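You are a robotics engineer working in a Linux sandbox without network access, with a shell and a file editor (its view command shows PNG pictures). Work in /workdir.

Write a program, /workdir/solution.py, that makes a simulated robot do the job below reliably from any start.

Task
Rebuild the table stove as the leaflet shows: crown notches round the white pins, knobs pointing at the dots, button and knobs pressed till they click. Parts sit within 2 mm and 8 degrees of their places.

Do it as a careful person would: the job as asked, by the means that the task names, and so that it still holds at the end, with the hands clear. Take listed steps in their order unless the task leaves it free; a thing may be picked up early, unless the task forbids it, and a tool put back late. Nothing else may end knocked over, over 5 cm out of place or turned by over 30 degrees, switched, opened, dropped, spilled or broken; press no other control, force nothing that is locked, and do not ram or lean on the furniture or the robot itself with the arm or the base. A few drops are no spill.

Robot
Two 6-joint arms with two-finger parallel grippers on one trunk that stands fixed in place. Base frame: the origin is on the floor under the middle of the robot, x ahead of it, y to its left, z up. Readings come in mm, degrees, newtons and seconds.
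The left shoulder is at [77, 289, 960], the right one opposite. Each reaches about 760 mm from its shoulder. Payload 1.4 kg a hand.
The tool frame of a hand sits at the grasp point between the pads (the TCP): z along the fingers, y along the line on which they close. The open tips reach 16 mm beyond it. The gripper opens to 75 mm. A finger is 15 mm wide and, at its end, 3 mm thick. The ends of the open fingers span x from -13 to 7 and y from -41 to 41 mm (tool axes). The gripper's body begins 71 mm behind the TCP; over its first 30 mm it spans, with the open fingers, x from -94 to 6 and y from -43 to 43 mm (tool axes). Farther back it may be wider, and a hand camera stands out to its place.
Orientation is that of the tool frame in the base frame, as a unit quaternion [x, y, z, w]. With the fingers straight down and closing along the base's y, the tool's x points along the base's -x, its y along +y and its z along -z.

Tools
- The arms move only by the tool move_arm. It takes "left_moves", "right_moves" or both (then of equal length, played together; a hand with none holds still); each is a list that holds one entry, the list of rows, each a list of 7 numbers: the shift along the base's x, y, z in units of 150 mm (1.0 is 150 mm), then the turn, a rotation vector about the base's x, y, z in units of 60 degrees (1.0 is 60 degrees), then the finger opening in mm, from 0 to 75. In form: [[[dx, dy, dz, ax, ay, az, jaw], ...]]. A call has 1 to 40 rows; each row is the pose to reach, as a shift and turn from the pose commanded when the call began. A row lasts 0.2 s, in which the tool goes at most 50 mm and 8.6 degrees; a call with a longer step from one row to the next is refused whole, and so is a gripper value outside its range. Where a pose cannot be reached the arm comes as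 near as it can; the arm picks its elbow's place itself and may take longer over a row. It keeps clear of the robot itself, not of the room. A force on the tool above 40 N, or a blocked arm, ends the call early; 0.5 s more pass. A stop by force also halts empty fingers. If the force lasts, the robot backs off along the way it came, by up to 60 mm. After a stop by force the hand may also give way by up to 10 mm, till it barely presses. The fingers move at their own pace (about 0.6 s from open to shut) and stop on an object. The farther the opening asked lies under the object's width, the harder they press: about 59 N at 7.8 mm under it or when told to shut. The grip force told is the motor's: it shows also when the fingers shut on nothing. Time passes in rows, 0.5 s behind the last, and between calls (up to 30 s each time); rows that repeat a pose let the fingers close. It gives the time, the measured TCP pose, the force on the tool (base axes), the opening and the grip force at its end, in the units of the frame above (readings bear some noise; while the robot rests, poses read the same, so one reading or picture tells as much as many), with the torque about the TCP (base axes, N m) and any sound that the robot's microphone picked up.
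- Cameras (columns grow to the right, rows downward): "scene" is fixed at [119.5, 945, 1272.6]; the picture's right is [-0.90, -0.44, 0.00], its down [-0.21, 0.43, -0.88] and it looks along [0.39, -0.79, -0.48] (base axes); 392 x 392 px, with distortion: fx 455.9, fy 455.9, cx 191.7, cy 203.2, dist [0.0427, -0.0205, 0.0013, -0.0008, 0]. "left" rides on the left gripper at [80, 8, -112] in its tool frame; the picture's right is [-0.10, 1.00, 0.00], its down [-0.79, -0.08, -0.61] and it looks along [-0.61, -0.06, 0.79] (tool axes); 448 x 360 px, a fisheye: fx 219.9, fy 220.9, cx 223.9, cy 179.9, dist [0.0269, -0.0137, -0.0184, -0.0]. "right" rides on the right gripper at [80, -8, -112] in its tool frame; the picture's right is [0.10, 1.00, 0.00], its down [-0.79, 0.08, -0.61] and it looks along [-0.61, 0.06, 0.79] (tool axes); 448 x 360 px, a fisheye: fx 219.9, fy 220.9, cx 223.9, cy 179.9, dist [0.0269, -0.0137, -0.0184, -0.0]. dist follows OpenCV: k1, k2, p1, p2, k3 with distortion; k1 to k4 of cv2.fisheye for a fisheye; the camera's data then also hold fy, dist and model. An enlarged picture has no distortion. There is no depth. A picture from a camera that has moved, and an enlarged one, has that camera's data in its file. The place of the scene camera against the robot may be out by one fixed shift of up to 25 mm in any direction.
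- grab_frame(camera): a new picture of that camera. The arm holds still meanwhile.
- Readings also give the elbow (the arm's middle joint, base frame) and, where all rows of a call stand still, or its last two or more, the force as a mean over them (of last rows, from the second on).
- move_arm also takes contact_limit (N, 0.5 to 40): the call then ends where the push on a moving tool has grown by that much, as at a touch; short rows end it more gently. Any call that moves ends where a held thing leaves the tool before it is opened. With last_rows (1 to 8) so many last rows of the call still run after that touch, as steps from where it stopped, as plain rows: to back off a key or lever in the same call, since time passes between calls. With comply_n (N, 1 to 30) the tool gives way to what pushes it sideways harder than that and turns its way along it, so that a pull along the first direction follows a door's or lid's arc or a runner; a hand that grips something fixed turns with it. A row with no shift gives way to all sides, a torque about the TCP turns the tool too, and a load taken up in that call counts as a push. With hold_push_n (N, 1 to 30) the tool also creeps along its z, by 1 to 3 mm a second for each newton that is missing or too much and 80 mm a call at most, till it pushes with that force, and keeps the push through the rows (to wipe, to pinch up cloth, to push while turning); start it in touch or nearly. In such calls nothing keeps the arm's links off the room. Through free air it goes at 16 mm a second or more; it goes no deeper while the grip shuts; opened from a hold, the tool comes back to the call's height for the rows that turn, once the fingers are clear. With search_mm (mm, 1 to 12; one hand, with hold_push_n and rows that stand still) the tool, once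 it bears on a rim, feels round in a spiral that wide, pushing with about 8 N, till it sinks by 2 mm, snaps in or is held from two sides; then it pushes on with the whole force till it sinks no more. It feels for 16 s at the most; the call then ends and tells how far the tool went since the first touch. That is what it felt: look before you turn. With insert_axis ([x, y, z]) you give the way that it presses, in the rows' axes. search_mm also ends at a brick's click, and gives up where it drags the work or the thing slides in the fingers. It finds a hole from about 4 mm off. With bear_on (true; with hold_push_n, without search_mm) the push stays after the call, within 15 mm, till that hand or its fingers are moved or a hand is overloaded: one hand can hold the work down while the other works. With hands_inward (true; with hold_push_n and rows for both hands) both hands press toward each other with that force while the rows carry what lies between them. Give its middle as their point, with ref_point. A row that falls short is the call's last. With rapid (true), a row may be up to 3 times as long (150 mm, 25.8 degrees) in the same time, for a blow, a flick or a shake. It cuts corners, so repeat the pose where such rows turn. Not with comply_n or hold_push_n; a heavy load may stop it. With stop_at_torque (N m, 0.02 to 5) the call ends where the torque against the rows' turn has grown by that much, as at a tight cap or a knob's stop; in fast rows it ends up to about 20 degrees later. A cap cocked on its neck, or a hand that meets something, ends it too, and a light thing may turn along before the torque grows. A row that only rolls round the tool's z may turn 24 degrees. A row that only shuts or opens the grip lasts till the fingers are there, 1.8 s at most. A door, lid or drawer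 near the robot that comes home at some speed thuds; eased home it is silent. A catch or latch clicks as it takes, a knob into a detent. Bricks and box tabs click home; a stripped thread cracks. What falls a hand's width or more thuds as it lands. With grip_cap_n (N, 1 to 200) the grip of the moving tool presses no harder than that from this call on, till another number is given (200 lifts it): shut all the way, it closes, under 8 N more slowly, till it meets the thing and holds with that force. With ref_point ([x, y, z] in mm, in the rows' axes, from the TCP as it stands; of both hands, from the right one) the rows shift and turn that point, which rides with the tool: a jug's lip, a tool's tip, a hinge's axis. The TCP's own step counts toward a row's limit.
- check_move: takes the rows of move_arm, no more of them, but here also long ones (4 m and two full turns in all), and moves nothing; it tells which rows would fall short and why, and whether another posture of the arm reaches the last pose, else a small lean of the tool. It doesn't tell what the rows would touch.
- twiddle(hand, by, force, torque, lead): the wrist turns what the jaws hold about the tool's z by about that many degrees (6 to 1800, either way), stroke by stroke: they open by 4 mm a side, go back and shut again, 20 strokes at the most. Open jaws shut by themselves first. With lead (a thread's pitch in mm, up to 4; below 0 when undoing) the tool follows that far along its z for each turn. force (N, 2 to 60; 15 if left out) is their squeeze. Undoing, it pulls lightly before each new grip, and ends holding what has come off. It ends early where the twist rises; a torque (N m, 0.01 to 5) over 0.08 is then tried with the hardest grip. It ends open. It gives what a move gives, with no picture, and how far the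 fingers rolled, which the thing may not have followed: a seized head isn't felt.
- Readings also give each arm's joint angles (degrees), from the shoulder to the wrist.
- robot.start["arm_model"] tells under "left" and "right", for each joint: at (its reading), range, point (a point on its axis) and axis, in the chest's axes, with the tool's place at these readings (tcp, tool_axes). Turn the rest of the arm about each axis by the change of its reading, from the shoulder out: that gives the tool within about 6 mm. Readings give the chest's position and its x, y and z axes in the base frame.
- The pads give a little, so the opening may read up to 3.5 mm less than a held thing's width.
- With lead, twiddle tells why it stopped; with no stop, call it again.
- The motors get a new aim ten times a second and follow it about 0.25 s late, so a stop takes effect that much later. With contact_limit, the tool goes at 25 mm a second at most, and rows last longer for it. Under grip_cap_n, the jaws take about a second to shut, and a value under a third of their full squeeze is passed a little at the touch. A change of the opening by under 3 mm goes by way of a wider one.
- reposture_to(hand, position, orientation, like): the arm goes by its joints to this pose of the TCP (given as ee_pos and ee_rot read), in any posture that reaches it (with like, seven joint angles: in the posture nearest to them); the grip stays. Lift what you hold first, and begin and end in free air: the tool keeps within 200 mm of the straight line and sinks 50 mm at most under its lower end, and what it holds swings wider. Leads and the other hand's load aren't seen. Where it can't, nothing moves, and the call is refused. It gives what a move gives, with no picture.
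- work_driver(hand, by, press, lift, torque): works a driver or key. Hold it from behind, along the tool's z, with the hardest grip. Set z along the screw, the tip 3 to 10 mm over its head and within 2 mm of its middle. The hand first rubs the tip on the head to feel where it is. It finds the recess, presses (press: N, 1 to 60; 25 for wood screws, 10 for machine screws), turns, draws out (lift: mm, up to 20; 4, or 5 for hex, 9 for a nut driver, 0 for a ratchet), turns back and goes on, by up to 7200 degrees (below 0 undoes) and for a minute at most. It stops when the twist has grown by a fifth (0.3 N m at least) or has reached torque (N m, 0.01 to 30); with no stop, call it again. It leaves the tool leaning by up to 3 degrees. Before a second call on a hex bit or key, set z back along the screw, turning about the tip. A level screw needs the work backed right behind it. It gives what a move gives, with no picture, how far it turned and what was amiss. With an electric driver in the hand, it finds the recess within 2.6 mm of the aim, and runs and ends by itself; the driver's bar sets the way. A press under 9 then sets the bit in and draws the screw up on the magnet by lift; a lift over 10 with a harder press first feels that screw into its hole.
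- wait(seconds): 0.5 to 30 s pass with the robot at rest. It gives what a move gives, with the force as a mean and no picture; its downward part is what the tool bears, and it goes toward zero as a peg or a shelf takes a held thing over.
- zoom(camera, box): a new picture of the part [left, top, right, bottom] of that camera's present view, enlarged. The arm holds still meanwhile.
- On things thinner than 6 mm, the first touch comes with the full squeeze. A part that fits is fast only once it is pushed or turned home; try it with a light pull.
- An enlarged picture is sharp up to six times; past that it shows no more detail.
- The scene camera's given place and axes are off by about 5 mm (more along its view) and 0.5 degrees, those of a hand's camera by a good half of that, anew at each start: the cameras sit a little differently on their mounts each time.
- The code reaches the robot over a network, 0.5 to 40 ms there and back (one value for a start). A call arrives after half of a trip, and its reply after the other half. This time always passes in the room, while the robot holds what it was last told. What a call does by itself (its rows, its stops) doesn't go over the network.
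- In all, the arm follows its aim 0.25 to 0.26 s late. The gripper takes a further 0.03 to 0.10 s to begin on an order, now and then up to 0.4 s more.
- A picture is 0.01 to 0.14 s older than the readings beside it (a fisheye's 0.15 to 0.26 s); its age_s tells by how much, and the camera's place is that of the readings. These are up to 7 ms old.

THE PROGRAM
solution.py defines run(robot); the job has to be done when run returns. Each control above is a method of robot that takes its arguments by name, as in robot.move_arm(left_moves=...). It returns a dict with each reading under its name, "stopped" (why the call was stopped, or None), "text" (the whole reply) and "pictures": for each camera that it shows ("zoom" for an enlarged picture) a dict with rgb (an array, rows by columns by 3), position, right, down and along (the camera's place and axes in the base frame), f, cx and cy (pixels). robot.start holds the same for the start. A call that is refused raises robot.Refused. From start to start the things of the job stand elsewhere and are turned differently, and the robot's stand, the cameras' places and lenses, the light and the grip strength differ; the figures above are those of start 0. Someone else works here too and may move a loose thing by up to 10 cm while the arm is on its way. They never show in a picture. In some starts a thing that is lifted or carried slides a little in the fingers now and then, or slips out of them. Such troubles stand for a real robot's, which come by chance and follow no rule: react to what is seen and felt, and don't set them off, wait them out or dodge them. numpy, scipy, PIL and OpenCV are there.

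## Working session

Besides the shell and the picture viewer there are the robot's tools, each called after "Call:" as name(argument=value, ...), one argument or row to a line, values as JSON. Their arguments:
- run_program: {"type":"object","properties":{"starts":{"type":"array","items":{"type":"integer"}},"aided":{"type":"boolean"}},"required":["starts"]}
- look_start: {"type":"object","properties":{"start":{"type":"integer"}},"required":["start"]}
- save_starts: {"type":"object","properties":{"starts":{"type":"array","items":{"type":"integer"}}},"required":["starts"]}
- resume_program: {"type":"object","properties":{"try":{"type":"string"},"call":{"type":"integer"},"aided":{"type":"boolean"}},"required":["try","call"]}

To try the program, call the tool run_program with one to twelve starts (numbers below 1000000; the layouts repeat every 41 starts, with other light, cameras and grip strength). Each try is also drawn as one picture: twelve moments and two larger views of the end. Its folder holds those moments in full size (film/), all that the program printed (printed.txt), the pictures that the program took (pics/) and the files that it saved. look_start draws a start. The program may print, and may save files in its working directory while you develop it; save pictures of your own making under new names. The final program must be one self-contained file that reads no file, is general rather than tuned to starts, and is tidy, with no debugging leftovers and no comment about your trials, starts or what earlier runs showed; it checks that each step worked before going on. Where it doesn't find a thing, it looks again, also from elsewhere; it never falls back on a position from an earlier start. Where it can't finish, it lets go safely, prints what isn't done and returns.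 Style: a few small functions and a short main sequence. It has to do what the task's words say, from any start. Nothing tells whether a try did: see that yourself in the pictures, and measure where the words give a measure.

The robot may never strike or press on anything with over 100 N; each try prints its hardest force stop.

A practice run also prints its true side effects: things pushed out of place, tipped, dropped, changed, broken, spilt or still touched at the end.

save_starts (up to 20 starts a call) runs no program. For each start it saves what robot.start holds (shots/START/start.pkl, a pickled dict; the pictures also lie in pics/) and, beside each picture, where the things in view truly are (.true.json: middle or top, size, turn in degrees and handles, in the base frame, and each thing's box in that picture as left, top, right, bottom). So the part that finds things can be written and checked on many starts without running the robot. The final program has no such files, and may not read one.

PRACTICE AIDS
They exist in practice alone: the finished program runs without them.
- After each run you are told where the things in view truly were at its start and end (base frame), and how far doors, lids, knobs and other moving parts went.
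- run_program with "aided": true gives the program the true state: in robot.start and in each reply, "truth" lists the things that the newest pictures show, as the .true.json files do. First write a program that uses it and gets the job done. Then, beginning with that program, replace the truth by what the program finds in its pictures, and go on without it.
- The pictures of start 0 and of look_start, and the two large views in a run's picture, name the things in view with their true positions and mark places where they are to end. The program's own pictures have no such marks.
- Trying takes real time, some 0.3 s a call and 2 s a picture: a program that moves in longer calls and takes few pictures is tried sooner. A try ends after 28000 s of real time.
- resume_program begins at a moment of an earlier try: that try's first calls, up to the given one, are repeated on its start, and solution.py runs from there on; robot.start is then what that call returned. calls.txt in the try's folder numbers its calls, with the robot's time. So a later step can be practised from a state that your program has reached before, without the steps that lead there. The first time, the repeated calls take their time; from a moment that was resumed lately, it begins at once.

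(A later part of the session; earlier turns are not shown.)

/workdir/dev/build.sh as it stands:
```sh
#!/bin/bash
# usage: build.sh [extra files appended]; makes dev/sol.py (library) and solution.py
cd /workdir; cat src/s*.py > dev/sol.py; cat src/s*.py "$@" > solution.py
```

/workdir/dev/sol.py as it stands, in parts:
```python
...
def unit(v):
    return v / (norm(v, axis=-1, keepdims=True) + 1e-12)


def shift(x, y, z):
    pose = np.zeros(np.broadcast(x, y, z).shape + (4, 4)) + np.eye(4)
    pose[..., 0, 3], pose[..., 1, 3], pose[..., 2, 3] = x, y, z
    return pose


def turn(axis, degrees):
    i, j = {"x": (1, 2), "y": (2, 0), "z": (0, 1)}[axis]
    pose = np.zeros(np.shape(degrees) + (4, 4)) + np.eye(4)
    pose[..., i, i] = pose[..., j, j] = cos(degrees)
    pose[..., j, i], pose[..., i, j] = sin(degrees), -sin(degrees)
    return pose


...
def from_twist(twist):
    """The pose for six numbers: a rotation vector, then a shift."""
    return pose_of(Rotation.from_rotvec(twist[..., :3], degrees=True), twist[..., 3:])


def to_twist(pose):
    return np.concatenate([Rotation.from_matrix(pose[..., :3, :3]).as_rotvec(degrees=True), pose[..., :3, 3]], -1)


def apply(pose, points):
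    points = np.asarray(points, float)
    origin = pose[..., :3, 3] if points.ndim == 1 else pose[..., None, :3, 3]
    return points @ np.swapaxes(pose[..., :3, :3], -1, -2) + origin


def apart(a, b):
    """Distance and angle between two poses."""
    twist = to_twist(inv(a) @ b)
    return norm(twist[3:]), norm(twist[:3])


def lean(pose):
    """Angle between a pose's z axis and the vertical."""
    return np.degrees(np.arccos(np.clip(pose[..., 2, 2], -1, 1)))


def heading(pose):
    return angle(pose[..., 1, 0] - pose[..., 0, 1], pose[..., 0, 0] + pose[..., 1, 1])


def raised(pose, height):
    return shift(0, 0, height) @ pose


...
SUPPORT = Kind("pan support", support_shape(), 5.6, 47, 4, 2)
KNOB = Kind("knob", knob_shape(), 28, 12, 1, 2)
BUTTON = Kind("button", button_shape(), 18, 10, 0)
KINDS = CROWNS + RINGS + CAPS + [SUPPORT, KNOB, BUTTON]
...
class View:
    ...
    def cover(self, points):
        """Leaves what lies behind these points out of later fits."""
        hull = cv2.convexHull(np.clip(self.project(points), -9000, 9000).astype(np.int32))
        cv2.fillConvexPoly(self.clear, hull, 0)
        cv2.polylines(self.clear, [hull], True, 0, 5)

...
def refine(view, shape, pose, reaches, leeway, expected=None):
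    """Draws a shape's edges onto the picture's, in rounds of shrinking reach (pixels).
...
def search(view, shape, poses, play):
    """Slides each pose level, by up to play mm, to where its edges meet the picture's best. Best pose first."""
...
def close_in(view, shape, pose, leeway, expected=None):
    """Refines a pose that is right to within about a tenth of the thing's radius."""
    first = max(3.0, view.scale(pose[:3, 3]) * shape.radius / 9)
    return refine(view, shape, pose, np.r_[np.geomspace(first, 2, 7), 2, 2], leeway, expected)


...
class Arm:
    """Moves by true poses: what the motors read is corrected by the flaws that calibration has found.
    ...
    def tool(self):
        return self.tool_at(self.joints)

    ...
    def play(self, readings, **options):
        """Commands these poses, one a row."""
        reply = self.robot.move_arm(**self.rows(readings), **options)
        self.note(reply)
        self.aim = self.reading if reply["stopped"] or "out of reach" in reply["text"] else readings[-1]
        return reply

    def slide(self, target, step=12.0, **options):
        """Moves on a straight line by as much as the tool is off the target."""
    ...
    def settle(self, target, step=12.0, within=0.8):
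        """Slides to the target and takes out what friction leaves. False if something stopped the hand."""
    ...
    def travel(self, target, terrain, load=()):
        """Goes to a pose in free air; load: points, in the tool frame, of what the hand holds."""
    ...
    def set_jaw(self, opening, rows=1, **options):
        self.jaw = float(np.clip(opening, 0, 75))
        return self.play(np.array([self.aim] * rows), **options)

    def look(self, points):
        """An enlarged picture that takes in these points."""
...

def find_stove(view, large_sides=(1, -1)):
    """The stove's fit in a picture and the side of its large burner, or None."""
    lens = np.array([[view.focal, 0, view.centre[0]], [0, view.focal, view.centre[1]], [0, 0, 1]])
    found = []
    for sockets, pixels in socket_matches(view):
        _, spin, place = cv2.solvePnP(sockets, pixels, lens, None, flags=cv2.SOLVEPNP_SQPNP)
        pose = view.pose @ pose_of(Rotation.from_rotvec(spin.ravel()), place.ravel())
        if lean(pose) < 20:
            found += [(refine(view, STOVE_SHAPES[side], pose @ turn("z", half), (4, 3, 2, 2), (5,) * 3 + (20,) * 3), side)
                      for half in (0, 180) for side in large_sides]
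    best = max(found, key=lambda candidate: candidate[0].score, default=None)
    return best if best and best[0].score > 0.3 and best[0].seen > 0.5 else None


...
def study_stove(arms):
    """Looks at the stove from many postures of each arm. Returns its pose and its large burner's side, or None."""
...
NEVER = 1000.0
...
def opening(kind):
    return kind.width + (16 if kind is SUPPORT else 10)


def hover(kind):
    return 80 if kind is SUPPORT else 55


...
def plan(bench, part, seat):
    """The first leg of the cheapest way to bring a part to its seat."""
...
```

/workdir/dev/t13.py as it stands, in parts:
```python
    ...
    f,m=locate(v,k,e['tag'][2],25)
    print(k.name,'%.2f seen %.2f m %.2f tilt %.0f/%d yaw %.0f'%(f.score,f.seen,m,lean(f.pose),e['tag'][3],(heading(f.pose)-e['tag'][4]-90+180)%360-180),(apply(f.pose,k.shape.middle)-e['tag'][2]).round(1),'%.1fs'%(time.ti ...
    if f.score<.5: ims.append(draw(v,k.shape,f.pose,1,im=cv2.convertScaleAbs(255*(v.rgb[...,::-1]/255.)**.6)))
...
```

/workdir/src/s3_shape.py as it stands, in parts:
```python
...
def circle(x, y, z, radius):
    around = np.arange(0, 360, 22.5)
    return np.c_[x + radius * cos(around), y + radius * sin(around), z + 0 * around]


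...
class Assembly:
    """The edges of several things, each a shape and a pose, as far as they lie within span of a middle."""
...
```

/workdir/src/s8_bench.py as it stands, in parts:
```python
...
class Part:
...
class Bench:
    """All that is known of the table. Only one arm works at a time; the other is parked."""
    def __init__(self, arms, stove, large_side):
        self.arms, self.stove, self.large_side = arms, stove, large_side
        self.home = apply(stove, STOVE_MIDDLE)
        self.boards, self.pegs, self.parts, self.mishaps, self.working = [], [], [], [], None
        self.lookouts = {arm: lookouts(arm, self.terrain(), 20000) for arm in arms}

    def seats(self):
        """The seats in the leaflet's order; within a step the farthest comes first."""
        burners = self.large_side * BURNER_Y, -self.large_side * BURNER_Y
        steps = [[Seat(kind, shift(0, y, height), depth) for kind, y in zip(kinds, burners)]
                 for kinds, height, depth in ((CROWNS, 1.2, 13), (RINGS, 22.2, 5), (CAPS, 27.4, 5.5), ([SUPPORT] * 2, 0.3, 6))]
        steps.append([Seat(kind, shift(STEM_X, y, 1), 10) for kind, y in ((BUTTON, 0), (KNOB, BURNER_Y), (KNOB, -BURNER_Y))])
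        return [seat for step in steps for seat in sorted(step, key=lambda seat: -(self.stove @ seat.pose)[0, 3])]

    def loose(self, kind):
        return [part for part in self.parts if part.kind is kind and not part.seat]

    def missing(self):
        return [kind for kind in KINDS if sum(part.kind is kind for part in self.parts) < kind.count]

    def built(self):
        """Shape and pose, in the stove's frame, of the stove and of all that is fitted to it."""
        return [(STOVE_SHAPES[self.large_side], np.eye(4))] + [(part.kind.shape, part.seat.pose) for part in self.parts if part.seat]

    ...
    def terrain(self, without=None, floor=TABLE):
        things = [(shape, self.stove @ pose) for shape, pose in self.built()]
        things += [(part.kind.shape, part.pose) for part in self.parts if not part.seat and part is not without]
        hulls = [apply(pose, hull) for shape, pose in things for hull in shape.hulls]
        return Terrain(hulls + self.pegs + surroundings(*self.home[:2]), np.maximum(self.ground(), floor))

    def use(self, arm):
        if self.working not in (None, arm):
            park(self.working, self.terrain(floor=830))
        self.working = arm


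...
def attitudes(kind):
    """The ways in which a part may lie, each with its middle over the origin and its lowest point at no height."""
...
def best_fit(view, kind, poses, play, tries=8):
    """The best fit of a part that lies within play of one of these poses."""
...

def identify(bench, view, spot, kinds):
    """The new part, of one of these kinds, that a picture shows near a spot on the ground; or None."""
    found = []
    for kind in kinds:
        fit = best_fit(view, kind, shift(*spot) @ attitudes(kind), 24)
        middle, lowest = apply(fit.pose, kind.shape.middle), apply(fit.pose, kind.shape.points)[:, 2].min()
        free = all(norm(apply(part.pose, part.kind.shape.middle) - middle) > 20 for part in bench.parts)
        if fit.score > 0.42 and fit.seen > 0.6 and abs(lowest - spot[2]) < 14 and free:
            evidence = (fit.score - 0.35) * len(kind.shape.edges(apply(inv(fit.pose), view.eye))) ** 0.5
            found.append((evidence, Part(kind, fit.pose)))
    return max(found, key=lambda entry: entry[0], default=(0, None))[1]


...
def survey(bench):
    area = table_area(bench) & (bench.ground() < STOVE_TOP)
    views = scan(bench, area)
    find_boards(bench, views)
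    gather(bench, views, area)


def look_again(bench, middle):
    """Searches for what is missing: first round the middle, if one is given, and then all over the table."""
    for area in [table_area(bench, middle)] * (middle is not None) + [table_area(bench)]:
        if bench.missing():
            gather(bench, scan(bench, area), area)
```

```bash
cd /workdir; cat > src/s9b_act.py <<'E'


# ---------------------------------------------------------------- picking up and setting down

class Mishap(Exception):
    """A step went wrong in a way that a new look and a new plan may mend."""


def outline(kind, pose, margin):
    """Points round a part, for aiming the camera."""
    return apply(pose, np.vstack([circle(0, 0, z, kind.shape.radius + margin) for z in (-margin / 2, kind.shape.height + margin / 2)]))


def matched(kind, pose, like):
    """The pose, turned about its axis as far as the part's symmetry allows, to lie nearest to another."""
    step = 360 / kind.turns if kind.turns else 1e-6
    return pose @ turn("z", step * np.round(heading(inv(pose) @ like) / step))


def track(view, kind, pose, play):
    """Fits a part that should lie within play of a pose."""
    fit = close_in(view, kind.shape, pose, (4, 4, 6, 3, 3, 3))
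    if fit.score < 0.7 or play > 6:
        tilts = from_twist(np.array([(a, b, 0, 0, 0, 0) for a in (0, -9, 9) for b in (0, -9, 9)], float))
        fit = max(fit, best_fit(view, kind, pose @ tilts, play), key=lambda fit: fit.score)
    fit.pose = matched(kind, fit.pose, pose)
    return fit


def measure_loose(bench, arm, part):
    """Measures a part from close by. Raises Mishap, with the part forgotten, if it isn't where it lay."""
    kind, view = part.kind, arm.look(outline(part.kind, part.pose, 12))
    fit = track(view, kind, part.pose, 14)
    if fit.score < 0.6:
        x, y, _ = apply(part.pose, kind.shape.middle)
        lying = shift(x, y, apply(part.pose, kind.shape.points)[:, 2].min()) @ attitudes(kind)
        fit = max(fit, best_fit(view, kind, lying, 16, 14), key=lambda fit: fit.score)
    if fit.score < 0.42:
        bench.forget(part)
        raise Mishap(f"the {kind.name} is not where it lay")
    part.pose = matched(kind, fit.pose, part.pose)


def measure_held(bench, arm, part, held):
    """A held part's pose in the tool frame."""
    fit = track(arm.look(outline(part.kind, arm.tool @ held, 4)), part.kind, arm.tool @ held, 6) if holds(arm, part.kind) else None
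    if not fit or fit.score < 0.3:
        part.pose = arm.tool @ held
        bench.forget(part)
        raise Mishap(f"the {part.kind.name} has left the fingers")
    return inv(arm.tool) @ fit.pose


def holds(arm, kind):
    return max(kind.width - 7, 1.2) < arm.gap < kind.width + 5


def stove_seen(bench, view, seat, span):
    """The fit of the stove, with all that is on it, round a seat."""
    shape = Assembly(bench.built(), seat.pose[:3, 3], span)
    pose = search(view, shape, bench.stove[None], 10)[0]
    return close_in(view, shape, pose, (0.7, 0.7, 1, 5, 5, 3), bench.stove)


def backed_off(tool, distance):
    """The tool's pose drawn back, as steeply as the plane between its fingers allows."""
    return shift(*distance * unit(np.array([0, 0, 1]) - tool[2, 1] * tool[:3, 1])) @ tool


def lower(arm, target, limit=9):
    """Slides gently to the target, and on after a stop that was only friction. Returns by how much it fell short."""
    for _ in range(3):
        height = arm.tool[2, 3]
        if not arm.slide(target, 3, contact_limit=limit)["stopped"] or height - arm.tool[2, 3] < 1:
            break
    return arm.tool[2, 3] - target[2, 3]


def let_go(arm, kind):
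    arm.set_jaw(opening(kind), 2)
    arm.slide(backed_off(arm.tool, hover(kind)))


def pick(bench, leg):
    """Grips and lifts a part. Returns its pose in the tool frame."""
    arm, part, kind = leg.arm, leg.part, leg.part.kind
    bench.use(arm)
    arm.jaw = opening(kind)
    planned = part.pose
    if not arm.travel(backed_off(part.pose @ leg.grip, hover(kind)), bench.terrain()):
        bench.mishaps.append(part.pose @ leg.grip)
        raise Mishap(f"the hand didn't get to the {kind.name}")
    measure_loose(bench, arm, part)
    if apart(part.pose, planned)[0] > 7 or apart(part.pose, planned)[1] > 7:
        raise Mishap(f"the {kind.name} lies otherwise than planned")
    arm.settle(backed_off(part.pose @ leg.grip, 24))
    if kind is not SUPPORT:
        measure_loose(bench, arm, part)
    target = part.pose @ leg.grip
    arm.settle(backed_off(target, 22))
    short = lower(arm, target)
    if short < 2.5:
        arm.settle(target, 3)
        arm.set_jaw(0)
    if short >= 2.5 or not holds(arm, kind):
        bench.mishaps.append(target)
        let_go(arm, kind)
        raise Mishap(f"the fingers missed the {kind.name}")
    held = inv(arm.tool) @ part.pose
    arm.slide(raised(arm.tool, hover(kind)))
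    return held


def carry(bench, leg, held, height):
    """Takes a held part to some height over its goal. Returns its pose in the tool frame, measured there."""
    arm, part = leg.arm, leg.part
    load = apply(held, part.kind.shape.points[::5])
    arrived = arm.travel(raised(leg.goal, height) @ inv(held), bench.terrain(without=part), load)
    return measure_held(bench, arm, part, held)


def set_down(bench, leg, held):
    """Sets a part down at a stop."""
    arm, part = leg.arm, leg.part
    held = carry(bench, leg, held, 45)
    arm.settle(raised(leg.goal, 8) @ inv(held))
    lower(arm, raised(leg.goal, -4) @ inv(held), 6)
    part.pose = arm.tool @ held
    let_go(arm, part.kind)


def aim(bench, leg, held, seat, height):
    """Brings a held part to some height right over its seat. Returns the tool's pose for the seated part."""
    arm, kind = leg.arm, leg.part.kind
    goal = inv(bench.stove) @ leg.goal
    for _ in range(4):
        view = arm.look(apply(bench.stove @ seat.pose, circle(0, 0, 0, 95)))
        for hull in kind.shape.hulls[:-1 if kind is SUPPORT else None]:
            view.cover(apply(arm.tool @ held, hull))
        stove = stove_seen(bench, view, seat, 130)
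        if stove.score < 0.25:
            raise Mishap("the stove is not where it stood")
        target = stove.pose @ goal @ inv(held)
        distance, turned = apart(arm.tool, raised(target, height))
        arm.settle(raised(target, height), 8, 0.4)
        if distance < 12 and turned < 2:
            return target


def insert(arm, target, seat):
    """Lowers a part into its seat, feeling for it if it catches."""
    short = lower(arm, raised(target, -2.5)) - 2.5
    if short > 2:
        arm.play(np.array([arm.aim] * 2), hold_push_n=10, search_mm=4, insert_axis=[0, 0, -1])
    if seat.kind in (KNOB, BUTTON):
        arm.play(np.array([arm.aim] * 10), hold_push_n=25, insert_axis=[0, 0, -1])


def seated(bench, arm, part, seat):
    """Measures a part that was let go over its seat. Whether it sits there."""
    kind, goal = part.kind, bench.stove @ seat.pose
    view = arm.look(outline(kind, goal, 35))
    fit = track(view, kind, part.pose, 6)
    for hull in kind.shape.hulls[:-1 if kind is SUPPORT else None]:
        view.cover(apply(fit.pose, hull))
    goal = stove_seen(bench, view, seat, 110).pose @ seat.pose
    part.pose = fit.pose
    error = to_twist(inv(goal) @ matched(kind, fit.pose, goal))
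    print("   seated?", kind.name, round(fit.score, 2), error)
    return fit.score > 0.3 and norm(error[:2]) < 5 and abs(error[2]) < 5 and norm(error[3:5]) < 2.5 and abs(error[5]) < 3


def fit_part(bench, leg, held, seat):
    """Sets a held part into its seat and checks it there."""
    arm, part = leg.arm, leg.part
    held = carry(bench, leg, held, seat.depth + 30)
    target = aim(bench, leg, held, seat, seat.depth + 5)
    insert(arm, target, seat)
    part.pose = arm.tool @ held
    let_go(arm, part.kind)
    if not seated(bench, arm, part, seat):
        raise Mishap(f"the {part.kind.name} doesn't sit right")
    part.seat = seat


def fill(bench, seat):
    """Brings a part to this seat, by as many legs and new tries as it takes. Whether that worked."""
    for _ in range(8):
        if not bench.loose(seat.kind):
            look_again(bench, bench.lost_at)
        leg = min((plan(bench, part, seat) for part in bench.loose(seat.kind)), key=lambda leg: leg.cost, default=None)
        if not leg or leg.cost >= NEVER:
            return False
        try:
            held = pick(bench, leg)
            if leg.final:
                fit_part(bench, leg, held, seat)
                return True
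            set_down(bench, leg, held)
        except Mishap as mishap:
            print("Trying again:", mishap)
    return False


def run(robot):
    arms = [Arm(robot, "left"), Arm(robot, "right")]
    stove = study_stove(arms)
    if not stove:
        return print("Not done: the stove was not found.")
    bench = Bench(arms, *stove)
    survey(bench)
    build(bench)


def build(bench):
    for seat in bench.seats():
        if not any(part.seat and np.allclose(part.seat.pose, seat.pose) for part in bench.parts) and not fill(bench, seat):
            print(f"Not done: the {seat.kind.name} and what follows it.")
            break
    bench.use(None)
E
python3 - <<'E'
s=open('/workdir/src/s8_bench.py').read()
s=s.replace('''self.mishaps, self.working = [], [], [], [], None''','''self.mishaps = [], [], [], []
        self.working = self.lost_at = None''')
s=s.replace('''    def missing(self):''','''    def forget(self, part):
        self.parts.remove(part)
        self.lost_at = part.pose[:3, 3]

    def missing(self):''')
open('/workdir/src/s8_bench.py','w').write(s)
E
cat > dev/dbg0.py <<'E'


# ---- development hooks
import pickle, time, traceback, os, re
np.set_printoptions(precision=2, suppress=True, linewidth=170)
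LOG=[]; T0=time.time(); LAST={}; CALLS=[0]; BENCH=[]
def P(*a): print('%4d %4.0f'%(CALLS[0],LAST.get('clock',0)),*a)
def wrap(name,owner=None):
    def deco(f):
        old=getattr(owner,name) if owner else globals()[name]
        new=lambda *a,**k:f(old,*a,**k)
        setattr(owner,name,new) if owner else globals().__setitem__(name,new)
    return deco
class Spy:
    def __init__(s,r): s.r=r; s.start=r.start; s.Refused=r.Refused
    def __getattr__(s,n):
        def f(**k):
            o=getattr(s.r,n)(**k); CALLS[0]+=1; LAST.update(o); return o
        return f
@wrap('look',Arm)
def _(old,self,points):
    v=old(self,points); v.n=len(LOG); v.tool=self.tool
    LOG.append(dict(kind='look',side=self.side,rgb=v.rgb,f=v.focal,c=v.centre,pose=v.pose.copy(),reading=self.reading.copy(),gap=self.gap,flaws=self.flaws.copy(),mount=self.mount,tool=self.tool,tag=traceback.extract_stack()[-3].name,fits=[],call=CALLS[0])); return v
def extra(r): return ' | '.join(l for l in r['text'].split('\n') if l.strip() and not l.startswith(('left_','right_','chest','clock','left joints','right joints')))[:230]
@wrap('play',Arm)
def _(old,self,readings,**o):
    r=old(self,readings,**o); d=apart(self.reading,readings[-1]); x=extra(r)
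    if r['stopped'] or d[0]>6 or 'hold_push_n' in o or re.search('reach|short|sound|click|thud|heard',x): P('  move',self.side[0],{k:v for k,v in o.items() if k!='insert_axis'},np.array(d),'z %.1f'%self.tool[2,3],'F',self.force,x)
    return r
@wrap('find_stove')
def _(old,view,sides=(1,-1)):
    r=old(view,sides)
    if not r: P('no stove in',view.n)
    return r
def note(view,kind,fit): LOG[view.n]['fits'].append((kind.name,fit.pose,fit.score))
@wrap('track')
def _(old,view,kind,pose,play):
    f=old(view,kind,pose,play); note(view,kind,f); P('  v%d'%view.n,LOG[view.n]['tag'],'%.2f'%f.score,to_twist(inv(pose)@f.pose).round(1)); return f
@wrap('stove_seen')
def _(old,bench,view,seat,span):
    f=old(bench,view,seat,span); LOG[view.n]['fits'].append(('stove',f.pose,f.score)); LOG[view.n].update(built=[(p.kind.name,p.seat.pose) for p in bench.parts if p.seat],large=bench.large_side,seat=seat.pose,stove=bench.stove)
    P('  v%d'%view.n,'stove %.2f'%f.score,to_twist(inv(bench.stove@seat.pose)@f.pose@seat.pose).round(1)); return f
@wrap('identify')
def _(old,bench,view,spot,kinds):
    p=old(bench,view,spot,kinds); LOG[view.n]['spot']=spot
    if p: f=refine(view,p.kind.shape,p.pose,(2,),(1,)*6); note(view,p.kind,f)
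    P('v%d'%view.n,spot.round(),*((p.kind.name,'%.2f'%f.score,p.pose[:3,3].round(),'tilt %.0f'%lean(p.pose)) if p else ('nothing',))); return p
@wrap('pick')
def _(old,bench,leg):
    P('LEG',leg.part.kind.name,leg.arm.side,'cost %.1f tilt %.0f'%(leg.cost,180-lean(leg.grip)),leg.part.pose[:3,3].round(),'->',leg.goal[:3,3].round(),'final' if leg.final else 'stop')
    h=old(bench,leg); P('  gap %.1f'%leg.arm.gap,'off',to_twist(leg.grip@h).round(1)); return h
@wrap('lower')
def _(old,arm,target,*a):
    s=old(arm,target,*a); P('  lower short %.1f'%s,(arm.tool-target)[:2,3].round(1),'F',arm.force); return s
def snapshot(b):
    ar=[dict(flaws=a.flaws,jaw=a.jaw,aim=a.aim,mount=a.mount,fisheye={k:(v if k!='rgb' else np.zeros((360,448,0))) for k,v in a.fisheye.items()}) for a in b.arms]
    return dict(kind='state',call=CALLS[0],arms=ar,stove=b.stove,home=b.home,large=b.large_side,boards=list(b.boards),pegs=list(b.pegs),working=b.arms.index(b.working) if b.working else None,
                parts=[(p.kind.name,p.pose,p.seat.pose if p.seat else None) for p in b.parts])
def restore(robot,st):
    arms=[]
    for side,d in zip(('left','right'),st['arms']):
        a=Arm.__new__(Arm); a.robot,a.side=robot,side; a.foot=np.array([60.,300. if side=='left' else -300.,960.]); a.__dict__.update(d); arms.append(a)
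        if robot: a.note(robot.start)
        else: a.reading=a.aim; a.gap=a.jaw
    b=Bench(arms,st['stove'],st['large']); b.home,b.boards,b.pegs=st['home'],st['boards'],st['pegs']; b.working=None if st['working'] is None else arms[st['working']]
    K={k.name:k for k in KINDS}; seats=b.seats()
    b.parts=[Part(K[n],p,None if s is None else min((t for t in seats if t.kind is K[n]),key=lambda t:norm(t.pose-s))) for n,p,s in st['parts']]
    return b
@wrap('plan')
def _(old,bench,part,seat):
    LOG.append(snapshot(bench)); return old(bench,part,seat)
@wrap('survey')
def _(old,bench):
    P('stove',bench.home.round(1),'%.1f'%heading(bench.stove),bench.large_side,'c',[a.flaws[16:].round() for a in bench.arms]); old(bench)
RESUME=None
@wrap('run')
def _(old,robot):
    robot=Spy(robot)
    try:
        if RESUME: CALLS[0]=RESUME['call']; build(restore(robot,RESUME))
        else: old(robot)
    finally:
        pickle.dump(LOG,open('log.pkl','wb')); open('all.txt','w').write(''); print('\n'*0,'END calls',CALLS[0],'pics',sum(e['kind']=='look' for e in LOG),'real %.0f cpu %.0f'%(time.time()-T0,time.process_time()))
E
dev/build.sh dev/dbg0.py; python3 -c "import solution"
```

```text
(no output)
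```

Call:
run_program(
  starts=[4,9],
)

```text
start 4: the program ran to its end; ended at 1008 s after 680 calls; force stops 0; side effects: none; picture: runs/015_start4/film.png
truly, at the start (base frame, mm): table stove middle [535.0, 80.0, 784.0], turned -90.0 degrees; large burner crown middle [620.0, -234.0, 761.0], turned 171.0 degrees; large flame ring middle [407.0, -447.0, 745.0], turned 88.0 degrees; large stove cap middle [339.0, -83.0, 746.0], turned -173.0 degrees; stove pan support middle [640.0, 462.0, 771.0], turned 150.0 degrees; small burner crown middle [583.0, -350.0, 761.0], turned -74.0 degrees; small flame ring middle [345.0, -205.0, 745.0], turned 63.0 degrees; small stove cap middle [478.0, -279.0, 754.0], turned 14.0 degrees; stove pan support middle [397.0, 370.0, 775.0], turned 163.0 degrees; stove knob middle [444.0, -140.0, 758.0], turned -169.0 degrees; stove knob middle [354.0, -265.0, 755.0], turned 16.0 degrees; spark button middle [468.0, -348.0, 756.0], turned -135.0 degrees; burner board middle [510.0, -245.0, 747.0], turned -90.0 degrees
truly, at the end (base frame, mm): table stove middle [535.0, 80.0, 784.0], turned -90.0 degrees; large burner crown middle [553.0, 169.0, 817.0], turned -90.0 degrees; large flame ring middle [553.0, 169.0, 830.0], turned 157.0 degrees; large stove cap middle [553.0, 169.0, 836.0], turned 123.0 degrees; stove pan support middle [640.0, 462.0, 771.0], turned 150.0 degrees; small burner crown middle [553.0, -8.0, 817.0], turned -87.0 degrees; small flame ring middle [554.0, -7.0, 830.0], turned 134.0 degrees; small stove cap middle [554.0, -7.0, 836.0], turned 85.0 degrees; stove pan support middle [553.0, -7.0, 829.0], turned 180.0 degrees; stove knob middle [444.0, -140.0, 758.0],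 turned -169.0 degrees; stove knob middle [354.0, -265.0, 755.0], turned 16.0 degrees; spark button middle [468.0, -348.0, 756.0], turned -135.0 degrees; burner board middle [510.0, -245.0, 747.0], turned -90.0 degrees; support board middle [516.0, 391.0, 744.0], turned -91.0 degrees
62 [-0.26 -1.06  0.26  0.19 -1.49 -4.28]
Trying again: the pan support doesn't sit right
 608  927 LEG pan support left cost 3.2 tilt 29 [552.  -9. 800.] -> [554.  -7. 802.] final
 610  930   v178 measure_loose 0.58 [ 0.  -0.  -0.1 -0.2  0.7 -0.9]
 615  937   lower short 2.5 [ 0.2 -0.1] F [0.4 0.  1.2]
 618  941   gap 5.2 off [ 0.2  0.2 -0.2 -1.1  0.2  0.6]
 620  942   v179 measure_held 0.59 [-0.7 -0.1  0.   0.2 -0.9 -0.4]
 621  942   v180 stove 0.44 [-0.1  0.7  0.1 -0.9  1.   1.2]
 623  945   v181 stove 0.53 [-0.1  0.3  0.2 -0.5  1.3  1. ]
 627  948   lower short 2.5 [ 0.  -0.9] F [ 0.3 -0.1  0.5]
 630  952   v182 seated 0.62 [ 0.3  0.1 -0.5 -2.1  1.3 -1.8]
 630  952   v182 stove 0.58 [-0.   1.4 -0.3 -1.8 -0.7  3.7]
   seated? pan support 0.62 [-0.32 -1.07  0.    0.33 -1.19 -4.18]
Trying again: the pan support doesn't sit right
 630  952 LEG pan support left cost 3.2 tilt 29 [552.  -9. 802.] -> [554.  -7. 802.] final
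 632  954   v185 measure_loose 0.58 [ 0.1 -0.1 -0.1 -0.1  1.  -2.8]
 637  962   lower short 2.0 [-0.3  0.6] F [-0.9 -0.4  0. ]
 641  966   gap 5.4 off [-0.1  0.3 -0.1 -1.2  0.1  1.3]
 643  967   v186 measure_held 0.58 [-0.3 -0.1  0.1  0.4 -0.8 -0.4]
 644  967   v187 stove 0.43 [-0.1  0.8  0.1 -1.   0.8  1.7]
 648  971   v188 stove 0.51 [ 0.   0.2  0.  -2.1 -0.5  1.7]
 651  973   move l {} [6.04 1.45] z 872.7 F [-1.7  1.8 -2.6] 
 652  975   lower short 3.4 [ 0.  -0.7] F [ 0.9 -0.7 -1.2]
 655  978   v189 seated 0.63 [ 0.5  0.3 -1.   0.2  0.7 -4.3]
 655  978   v189 stove 0.58 [ 0.   1.4 -0.3 -2.8 -0.3  2.7]
   seated? pan support 0.63 [-0.32 -0.98 -0.61  0.34 -0.74 -4.25]
Trying again: the pan support doesn't sit right
 655  978 LEG pan support left cost 3.2 tilt 29 [551.  -8. 801.] -> [554.  -7. 802.] final
 657  980   v192 measure_loose 0.59 [-0.   0.   0.2  1.9 -1.5 -1.7]
 660  986   lower short 0.1 [-0.3  0.6] F [-0.1  0.   0.7]
 665  991   gap 5.3 off [-0.1  0.2 -0.2 -0.9 -1.1 -0.3]
 667  992   v193 measure_held 0.58 [-0.2  0.5 -0.  -1.2 -0.1  0.4]
 668  992   v194 stove 0.43 [-0.2  0.5 -0.1 -2.1 -1.3  0.8]
 672  996   v195 stove 0.54 [-0.   0.2 -0.1 -1.8 -1.6  3.3]
 676 1000   lower short 2.1 [0.2 0.1] F [-0.4 -0.7 -0.1]
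 679 1003   v196 seated 0.64 [ 0.3 -0.1 -0.1  2.4  0.4 -4.3]
 679 1003   v196 stove 0.60 [ 0.   1.5 -0.4 -2.1  0.5  2.8]
   seated? pan support 0.64 [-0.21 -1.    0.23  0.33  0.18 -3.88]
Trying again: the pan support doesn't sit right
Not done: the pan support and what follows it.
 END calls 680 pics 164 real 1559 cpu 114

start 9: the program ran to its end; ended at 565 s after 328 calls; force stops 0; side effects: none; picture: runs/015_start9/film.png
truly, at the start (base frame, mm): table stove middle [559.0, 128.0, 784.0], turned -90.0 degrees; large burner crown middle [632.0, -103.0, 761.0], turned 77.0 degrees; large flame ring middle [379.0, -135.0, 753.0], turned 140.0 degrees; large stove cap middle [546.0, -283.0, 754.0], turned 5.0 degrees; stove pan support middle [577.0, 486.0, 771.0], turned 98.0 degrees; small burner crown middle [621.0, -374.0, 753.0], turned 117.0 degrees; small flame ring middle [339.0, -284.0, 745.0], turned 174.0 degrees; small stove cap middle [573.0, -189.0, 754.0], turned -22.0 degrees; stove pan support middle [369.0, 424.0, 775.0], turned 39.0 degrees; stove knob middle [449.0, -149.0, 758.0], turned 30.0 degrees; stove knob middle [484.0, -246.0, 758.0], turned 105.0 degrees; spark button middle [412.0, -333.0, 748.0], turned -64.0 degrees; burner board middle [510.0, -195.0, 747.0], turned -90.0 degrees
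truly, at the end (base frame, mm): table stove middle [559.0, 128.0, 784.0], turned -90.0 degrees; large burner crown middle [577.0, 216.0, 817.0], turned -90.0 degrees; large flame ring middle [578.0, 216.0, 830.0], turned -156.0 degrees; large stove cap middle [546.0, -283.0, 754.0], turned 5.0 degrees; stove pan support middle [577.0, 486.0, 771.0], turned 98.0 degrees; small burner crown middle [578.0, 39.0, 817.0], turned -88.0 degrees; small flame ring middle [578.0, 40.0, 830.0], turned 56.0 degrees; small stove cap middle [573.0, -189.0, 754.0], turned -22.0 degrees; stove pan support middle [369.0, 424.0, 775.0], turned 39.0 degrees; stove knob middle [449.0, -149.0, 758.0], turned 30.0 degrees; stove knob middle [484.0, -246.0, 758.0], turned 105.0 degrees; spark button middle [412.0, -333.0, 748.0], turned -64.0 degrees; support board middle [501.0, 432.0, 744.0], turned -86.0 degrees; burner board middle [510.0, -195.0, 747.0], turned -90.0 degrees
.9 F [ 0.4 -0.8 -0.5] 
 285  504   v85 measure_held 0.79 [ 0.2  0.7  0.   2.   1.5 -0.3]
 286  504   v86 stove 0.85 [-0.2 -0.  -0.1 -1.3  0.8 -0. ]
 287  506   move l {} [6.7  0.96] z 851.2 F [ 5.  -2.  -0.3] 
 288  507   move l {} [7.43 0.84] z 850.8 F [ 1.6 -1.1 -0.1] 
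 289  507   move l {} [6.99 0.67] z 852.4 F [-0.2 -0.1 -0.9] 
 290  507   v87 stove 0.79 [-0.3  0.5  0.1 -0.5  2.1  0.4]
 294  511   lower short 4.3 [0.1 0. ] F [-4.   1.2  3.5]
 297  514   v88 seated 0.72 [-0.5 -2.7  0.   0.2  0.1  3.7]
 297  514   v88 stove 0.76 [-0.4  0.9  0.  -1.2  1.7  1.9]
   seated? large flame ring 0.72 [ 1.82 -2.89 -0.    0.82  0.69  4.07]
Trying again: the large flame ring doesn't sit right
 297  514 LEG large flame ring left cost 2.1 tilt 22 [579. 217. 830.] -> [579. 215. 824.] final
 299  518   v90 measure_loose 0.81 [ 0.   2.3 -0.   0.4  1.6 -3.5]
 303  521   v91 measure_loose 0.79 [-0.   0.1  0.  -0.6  0.1 -0.2]
 306  525   lower short 1.5 [-0.7 -0.3] F [0.4 0.5 0.9]
 310  530   move l {} [6.02 0.29] z 898.9 F [-1.5  0.4 -2.4] 
 310  530   gap 40.5 off [ 0.2 -0.1  0.   0.2  0.5  0.7]
 312  532   v92 measure_held 0.77 [ 0.   0.1 -0.  -0.3 -0.  -0.5]
 313  532   v93 stove 0.71 [-0.3  0.6 -0.1 -1.   0.5 -0.6]
 317  535   v94 stove 0.55 [-0.1 -0.6  0.  -1.3  2.5 -1.3]
 318  536   move l {} [6.93 0.39] z 850.1 F [ 2.8 -0.2  0.5] 
 319  536   move l {} [7.12 0.14] z 851.8 F [-2.   0.3 -1.9] 
 321  539   move l {'contact_limit': 9} [2.45 0.15] z 845.1 F [-1.  -0.5  1. ] stopped in row 6 (left hand): the force on the tool changed by as much as was asked; the commanded pose now lies on the row's line, as far along as the tool got
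 322  540   move l {'contact_limit': 9} [6.9  0.32] z 846.5 F [-1.7  0.5  0.9] stopped in row 2 (left hand): the force on the tool changed by as much as was asked; the commanded pose now lies on the row's line, as far along as the tool got
 322  540   lower short 6.8 [-0.4  0.6] F [-1.7  0.5  0.9]
 323  557   move l {'hold_push_n': 10, 'search_mm': 4} [2.79 0.94] z 843.8 F [-1.4 -2.1  8.6] the left tool went since the first touch: [0.1, -0.1, -0.1]
 325  560   move l {} [10.08  0.58] z 891.6 F [-0.7  0.1 -1.7] 
 326  560   v95 seated 0.68 [ 0.4 -0.1  0.  -0.7 -0.9  2.6]
 326  560   v95 stove 0.65 [-0.2  0.9 -0.  -0.5  2.4  0.7]
   seated? large flame ring 0.68 [ 0.38 -1.44 -0.   -0.67  0.4   2.18]
Not done: the small cap and what follows it.
 327  564   move l {} [8.38 0.73] z 1052.7 F [-0.6 -0.5 -0.3] 
 END calls 328 pics 86 real 800 cpu 71
```

```bash
cd /workdir; grep -v " move [lr] {} " runs/015_start9/printed.txt | cut -c1-150 | head -120
```

```text
  40  118 stove [563.  126.6 802.1] 0.3 1 c [array([ 4., -9., -1.]), array([-9.,  1., -1.])]
  80  197 v32 [ 410. -334.  740.] button 0.96 [ 411. -336.  738.] tilt 0
  82  203 v33 [ 346. -290.  740.] small flame ring 0.70 [ 334. -287.  744.] tilt 0
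  84  210 v34 [ 642. -104.  748.] large crown 0.88 [ 635. -105.  745.] tilt 0
  86  216 v35 [ 378. -148.  748.] large flame ring 0.76 [ 375. -137.  752.] tilt 0
  88  219 v36 [ 480. -248.  748.] knob 0.87 [ 482. -248.  747.] tilt 1
  90  223 v37 [ 448. -150.  748.] knob 0.81 [ 447. -149.  747.] tilt 0
  92  228 v38 [ 572. -194.  748.] small cap 0.74 [ 575. -192.  744.] tilt 12
  94  233 v39 [ 620. -378.  740.] small crown 0.86 [ 619. -377.  737.] tilt 1
  97  240 v40 [576. 486. 748.] pan support 0.73 [574. 483. 741.] tilt 5
  99  242 v41 [374. 424. 748.] pan support 0.71 [367. 424. 746.] tilt 0
 101  247 v42 [598. -98. 748.] nothing
 103  251 v43 [444. 440. 748.] nothing
 106  259 v44 [ 542. -282.  748.] large cap 0.93 [ 547. -285.  747.] tilt 7
 106  259 LEG small crown right cost 11.0 tilt 29 [ 619. -377.  737.] -> [480.   0. 802.] stop
 108  264   v46 measure_loose 0.87 [-0.4  0.2 -0.3 -1.9 -0.4 -0.4]
 112  267   v47 measure_loose 0.87 [ 0.3 -0.1  0.4 -0.8 -0.4  1. ]
 116  272   lower short 1.2 [-0. -1.] F [ 1.  -0.3 -0.5]
 121  277   gap 46.4 off [ 0.2  0.2 -0.1 -0.1  0.4 -0.5]
 123  281   v48 measure_held 0.81 [ 0.  -0.4  0.1 -0.2 -0.2  1.1]
 127  285   lower short 3.2 [0.6 0.3] F [-0.1 -1.3  1.1]
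 129  288 LEG small crown left cost 4.6 tilt 35 [481.   0. 801.] -> [580.  39. 803.] final
 132  296   v50 measure_loose 0.86 [-0.2 -1.1  0.   3.3  1.5  2.5]
 135  298   v51 measure_loose 0.82 [-0.1 -0.2  0.2 -0.4  2.3  1.5]
 138  302   lower short 0.1 [-0.6  0.1] F [-0.1  0.1  0.6]
 143  307   gap 46.5 off [ 0.1 -0.1  0.2 -0.3  0.8  0.4]
 145  311   v52 measure_held 0.78 [-0.3  0.3  0.1  0.6 -1.1 -0.8]
 146  311   v53 stove 0.72 [-0.1 -0.2  0.3  1.6  2.6  0. ]
 150  314   v54 stove 0.71 [-0.2 -0.   0.3  1.3  2.2  0.7]
 154  318   move l {'contact_limit': 9} [9.2  0.74] z 839.7 F [ 3.4 -2.4 -0.6] stopped in row 6 (left hand): the force on the tool changed by as much 
 155  319   lower short 2.7 [0.1 0.3] F [-1.8  0.6  4.7]
 158  322   v55 seated 0.86 [ 0.  -0.5  0.   1.1 -0.4  2.6]
 158  322   v55 stove 0.69 [-0.2 -0.1  0.2  1.8  2.1  2.8]
   seated? small crown 0.86 [-0.03 -0.26  0.13  0.65 -0.04  0.68]
 158  322 LEG large crown right cost 10.7 tilt 40 [ 635. -105.  745.] -> [480.  80. 802.] stop
 161  331   v57 measure_loose 0.88 [-0.  -0.1  0.4  2.5 -2.1  0.6]
 165  334   v58 measure_loose 0.87 [-0.   0.   0.1  0.1 -0.9 -0.1]
 169  338   lower short 1.3 [-0.3  0.3] F [-0.1  0.4  1.2]
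 174  343   gap 56.7 off [-0.   0.3  0.1 -1.2 -0.7  1.4]
 176  346   v59 measure_held 0.75 [-0.2  0.1 11.  -0.4 -1.1  1.1]
 180  350   lower short 3.9 [1.9 0.9] F [-2.4 -1.5  2.4]
 182  353 LEG large crown left cost 1.6 tilt 15 [482.  81. 802.] -> [579. 215. 803.] final
 185  361   v61 measure_loose 0.83 [  0.7  -0.9 -14.2  -0.9   3.8   0.6]
Trying again: the large crown lies otherwise than planned
 185  361 LEG large crown left cost 2.7 tilt 25 [484.  78. 803.] -> [579. 215. 803.] final
 187  363   v63 measure_loose 0.83 [ 0.1  0.1  0.2 -0.8 -1.6  0.5]
 191  366   v64 measure_loose 0.86 [ 0.1  0.1 -0.   0.2  0.   0.3]
 194  370   lower short 1.4 [0.  0.1] F [0.7 0.1 0.6]
 198  374   gap 56.5 off [ 0.  -0.   0.2  0.2 -0.4  0.3]
 201  382   v65 measure_held 0.85 [-0.  -0.3 -0.  -0.2  0.3 -0.4]
 202  382   v66 stove 0.90 [ 0.2  0.2 -0.2 -1.4  0.3 -0.3]
 206  385   v67 stove 0.90 [ 0.2  0.1 -0.1 -1.1  0.8  0.3]
 210  389   lower short 3.0 [0.1 0.8] F [-5.4  2.7  0.3]
 213  392   v68 seated 0.82 [-0.1  0.4  0.1  0.2  1.6  2.5]
 213  392   v68 stove 0.92 [ 0.2  0.1  0.1 -1.1  2.8  2.2]
   seated? large crown 0.82 [-0.18  0.18 -0.12  0.36  0.36  1.05]
 213  392 LEG small flame ring right cost 7.8 tilt 7 [ 334. -287.  744.] -> [380. -60. 740.] stop
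 217  403   v70 measure_loose 0.81 [ 0.1  0.2 -0.   2.8  3.9 -2.3]
 221  406   v71 measure_loose 0.80 [-0.   0.2  0.  -0.2 -0.1 -0.5]
 224  410   lower short 1.9 [ 0.5 -0.2] F [-1.7 -0.4  5.2]
 229  414   gap 31.5 off [-0.5  0.9  0.2 -3.9 -1.6 -0.8]
 232  422   v72 measure_held 0.81 [-0.5  0.5 -0.   3.6  1.  -1.8]
 235  426   move r {'contact_limit': 6} [6.66 0.26] z 764.0 F [0.9 0.6 1.3] stopped in row 4 (right hand): the force on the tool changed by as much as
 236  427   move r {'contact_limit': 6} [6.61 0.13] z 764.0 F [0.4 1.  0.8] stopped in row 3 (right hand): the force on the tool changed by as much as
 236  427   lower short 6.6 [0.1 0.1] F [0.4 1.  0.8]
 238  429 LEG small flame ring left cost 4.7 tilt 35 [380. -60. 743.] -> [580.  39. 824.] final
 242  441   v74 measure_loose 0.81 [ 0.7 -0.4 -0.  -2.6  1.5  3.6]
 244  442   v75 measure_loose 0.80 [-0.1 -0.  -0.  -1.8 -0.3 -2.3]
 248  446   lower short 0.5 [0.1 0.4] F [-1.4  0.   1.5]
 253  452   gap 30.6 off [-0.  -0.  -0.1  0.5 -0.4 -0.4]
 255  454   v76 measure_held 0.70 [ 0.3  0.2 -0.  -0.4  2.5  1.2]
 256  454   v77 stove 0.59 [-0.1  0.2 -0.1  0.  -0.1  1.3]
 260  458   v78 stove 0.64 [-0.2 -0.2  0.1  1.2  1.5  1. ]
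 264  462   lower short 5.8 [-0.2 -0.5] F [-2.8  2.1  4.2]
 265  479   move l {'hold_push_n': 10, 'search_mm': 4} [1.83 0.74] z 843.2 F [-3.5  1.6  9.2] the left tool went since the first touch: [0.2, 0.2, -2.
 268  481   v79 seated 0.69 [ 0.7 -0.  -0.  -1.6 -2.2  3.8]
 268  481   v79 stove 0.63 [0.6 0.6 0.2 0.9 1.3 2.3]
   seated? small flame ring 0.69 [-1.03 -0.88 -0.   -1.57  1.62  2.41]
 268  481 LEG large flame ring left cost 2.0 tilt 15 [ 375. -137.  752.] -> [579. 215. 824.] final
 270  487   v81 measure_loose 0.73 [-0.5  0.   0.   8.4 -3.   3.9]
Trying again: the large flame ring lies otherwise than planned
 270  487 LEG large flame ring left cost 2.1 tilt 25 [ 383. -140.  756.] -> [579. 215. 824.] final
 272  489   v83 measure_loose 0.75 [-0.1 -0.2  0.  -0.  -0.6  1.4]
 275  491   v84 measure_loose 0.76 [ 0.1 -0.   0.  -0.   0.3 -0.7]
 278  495   lower short -0.0 [ 0.3 -0.3] F [-1.3  2.6 -0.1]
 283  500   gap 40.4 off [-0.1 -0.1 -0.2 -0.  -0.9 -0.5]
 285  504   v85 measure_held 0.79 [ 0.2  0.7  0.   2.   1.5 -0.3]
 286  504   v86 stove 0.85 [-0.2 -0.  -0.1 -1.3  0.8 -0. ]
 290  507   v87 stove 0.79 [-0.3  0.5  0.1 -0.5  2.1  0.4]
 294  511   lower short 4.3 [0.1 0. ] F [-4.   1.2  3.5]
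 297  514   v88 seated 0.72 [-0.5 -2.7  0.   0.2  0.1  3.7]
 297  514   v88 stove 0.76 [-0.4  0.9  0.  -1.2  1.7  1.9]
   seated? large flame ring 0.72 [ 1.82 -2.89 -0.    0.82  0.69  4.07]
Trying again: the large flame ring doesn't sit right
 297  514 LEG large flame ring left cost 2.1 tilt 22 [579. 217. 830.] -> [579. 215. 824.] final
 299  518   v90 measure_loose 0.81 [ 0.   2.3 -0.   0.4  1.6 -3.5]
 303  521   v91 measure_loose 0.79 [-0.   0.1  0.  -0.6  0.1 -0.2]
 306  525   lower short 1.5 [-0.7 -0.3] F [0.4 0.5 0.9]
 310  530   gap 40.5 off [ 0.2 -0.1  0.   0.2  0.5  0.7]
 312  532   v92 measure_held 0.77 [ 0.   0.1 -0.  -0.3 -0.  -0.5]
 313  532   v93 stove 0.71 [-0.3  0.6 -0.1 -1.   0.5 -0.6]
 317  535   v94 stove 0.55 [-0.1 -0.6  0.  -1.3  2.5 -1.3]
 321  539   move l {'contact_limit': 9} [2.45 0.15] z 845.1 F [-1.  -0.5  1. ] stopped in row 6 (left hand): the force on the tool changed by as much 
 322  540   move l {'contact_limit': 9} [6.9  0.32] z 846.5 F [-1.7  0.5  0.9] stopped in row 2 (left hand): the force on the tool changed by as much 
 322  540   lower short 6.8 [-0.4  0.6] F [-1.7  0.5  0.9]
 323  557   move l {'hold_push_n': 10, 'search_mm': 4} [2.79 0.94] z 843.8 F [-1.4 -2.1  8.6] the left tool went since the first touch: [0.1, -0.1, -0
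 326  560   v95 seated 0.68 [ 0.4 -0.1  0.  -0.7 -0.9  2.6]
 326  560   v95 stove 0.65 [-0.2  0.9 -0.  -0.5  2.4  0.7]
   seated? large flame ring 0.68 [ 0.38 -1.44 -0.   -0.67  0.4   2.18]
Not done: the small cap and what follows it.
 END calls 328 pics 86 real 800 cpu 71
```

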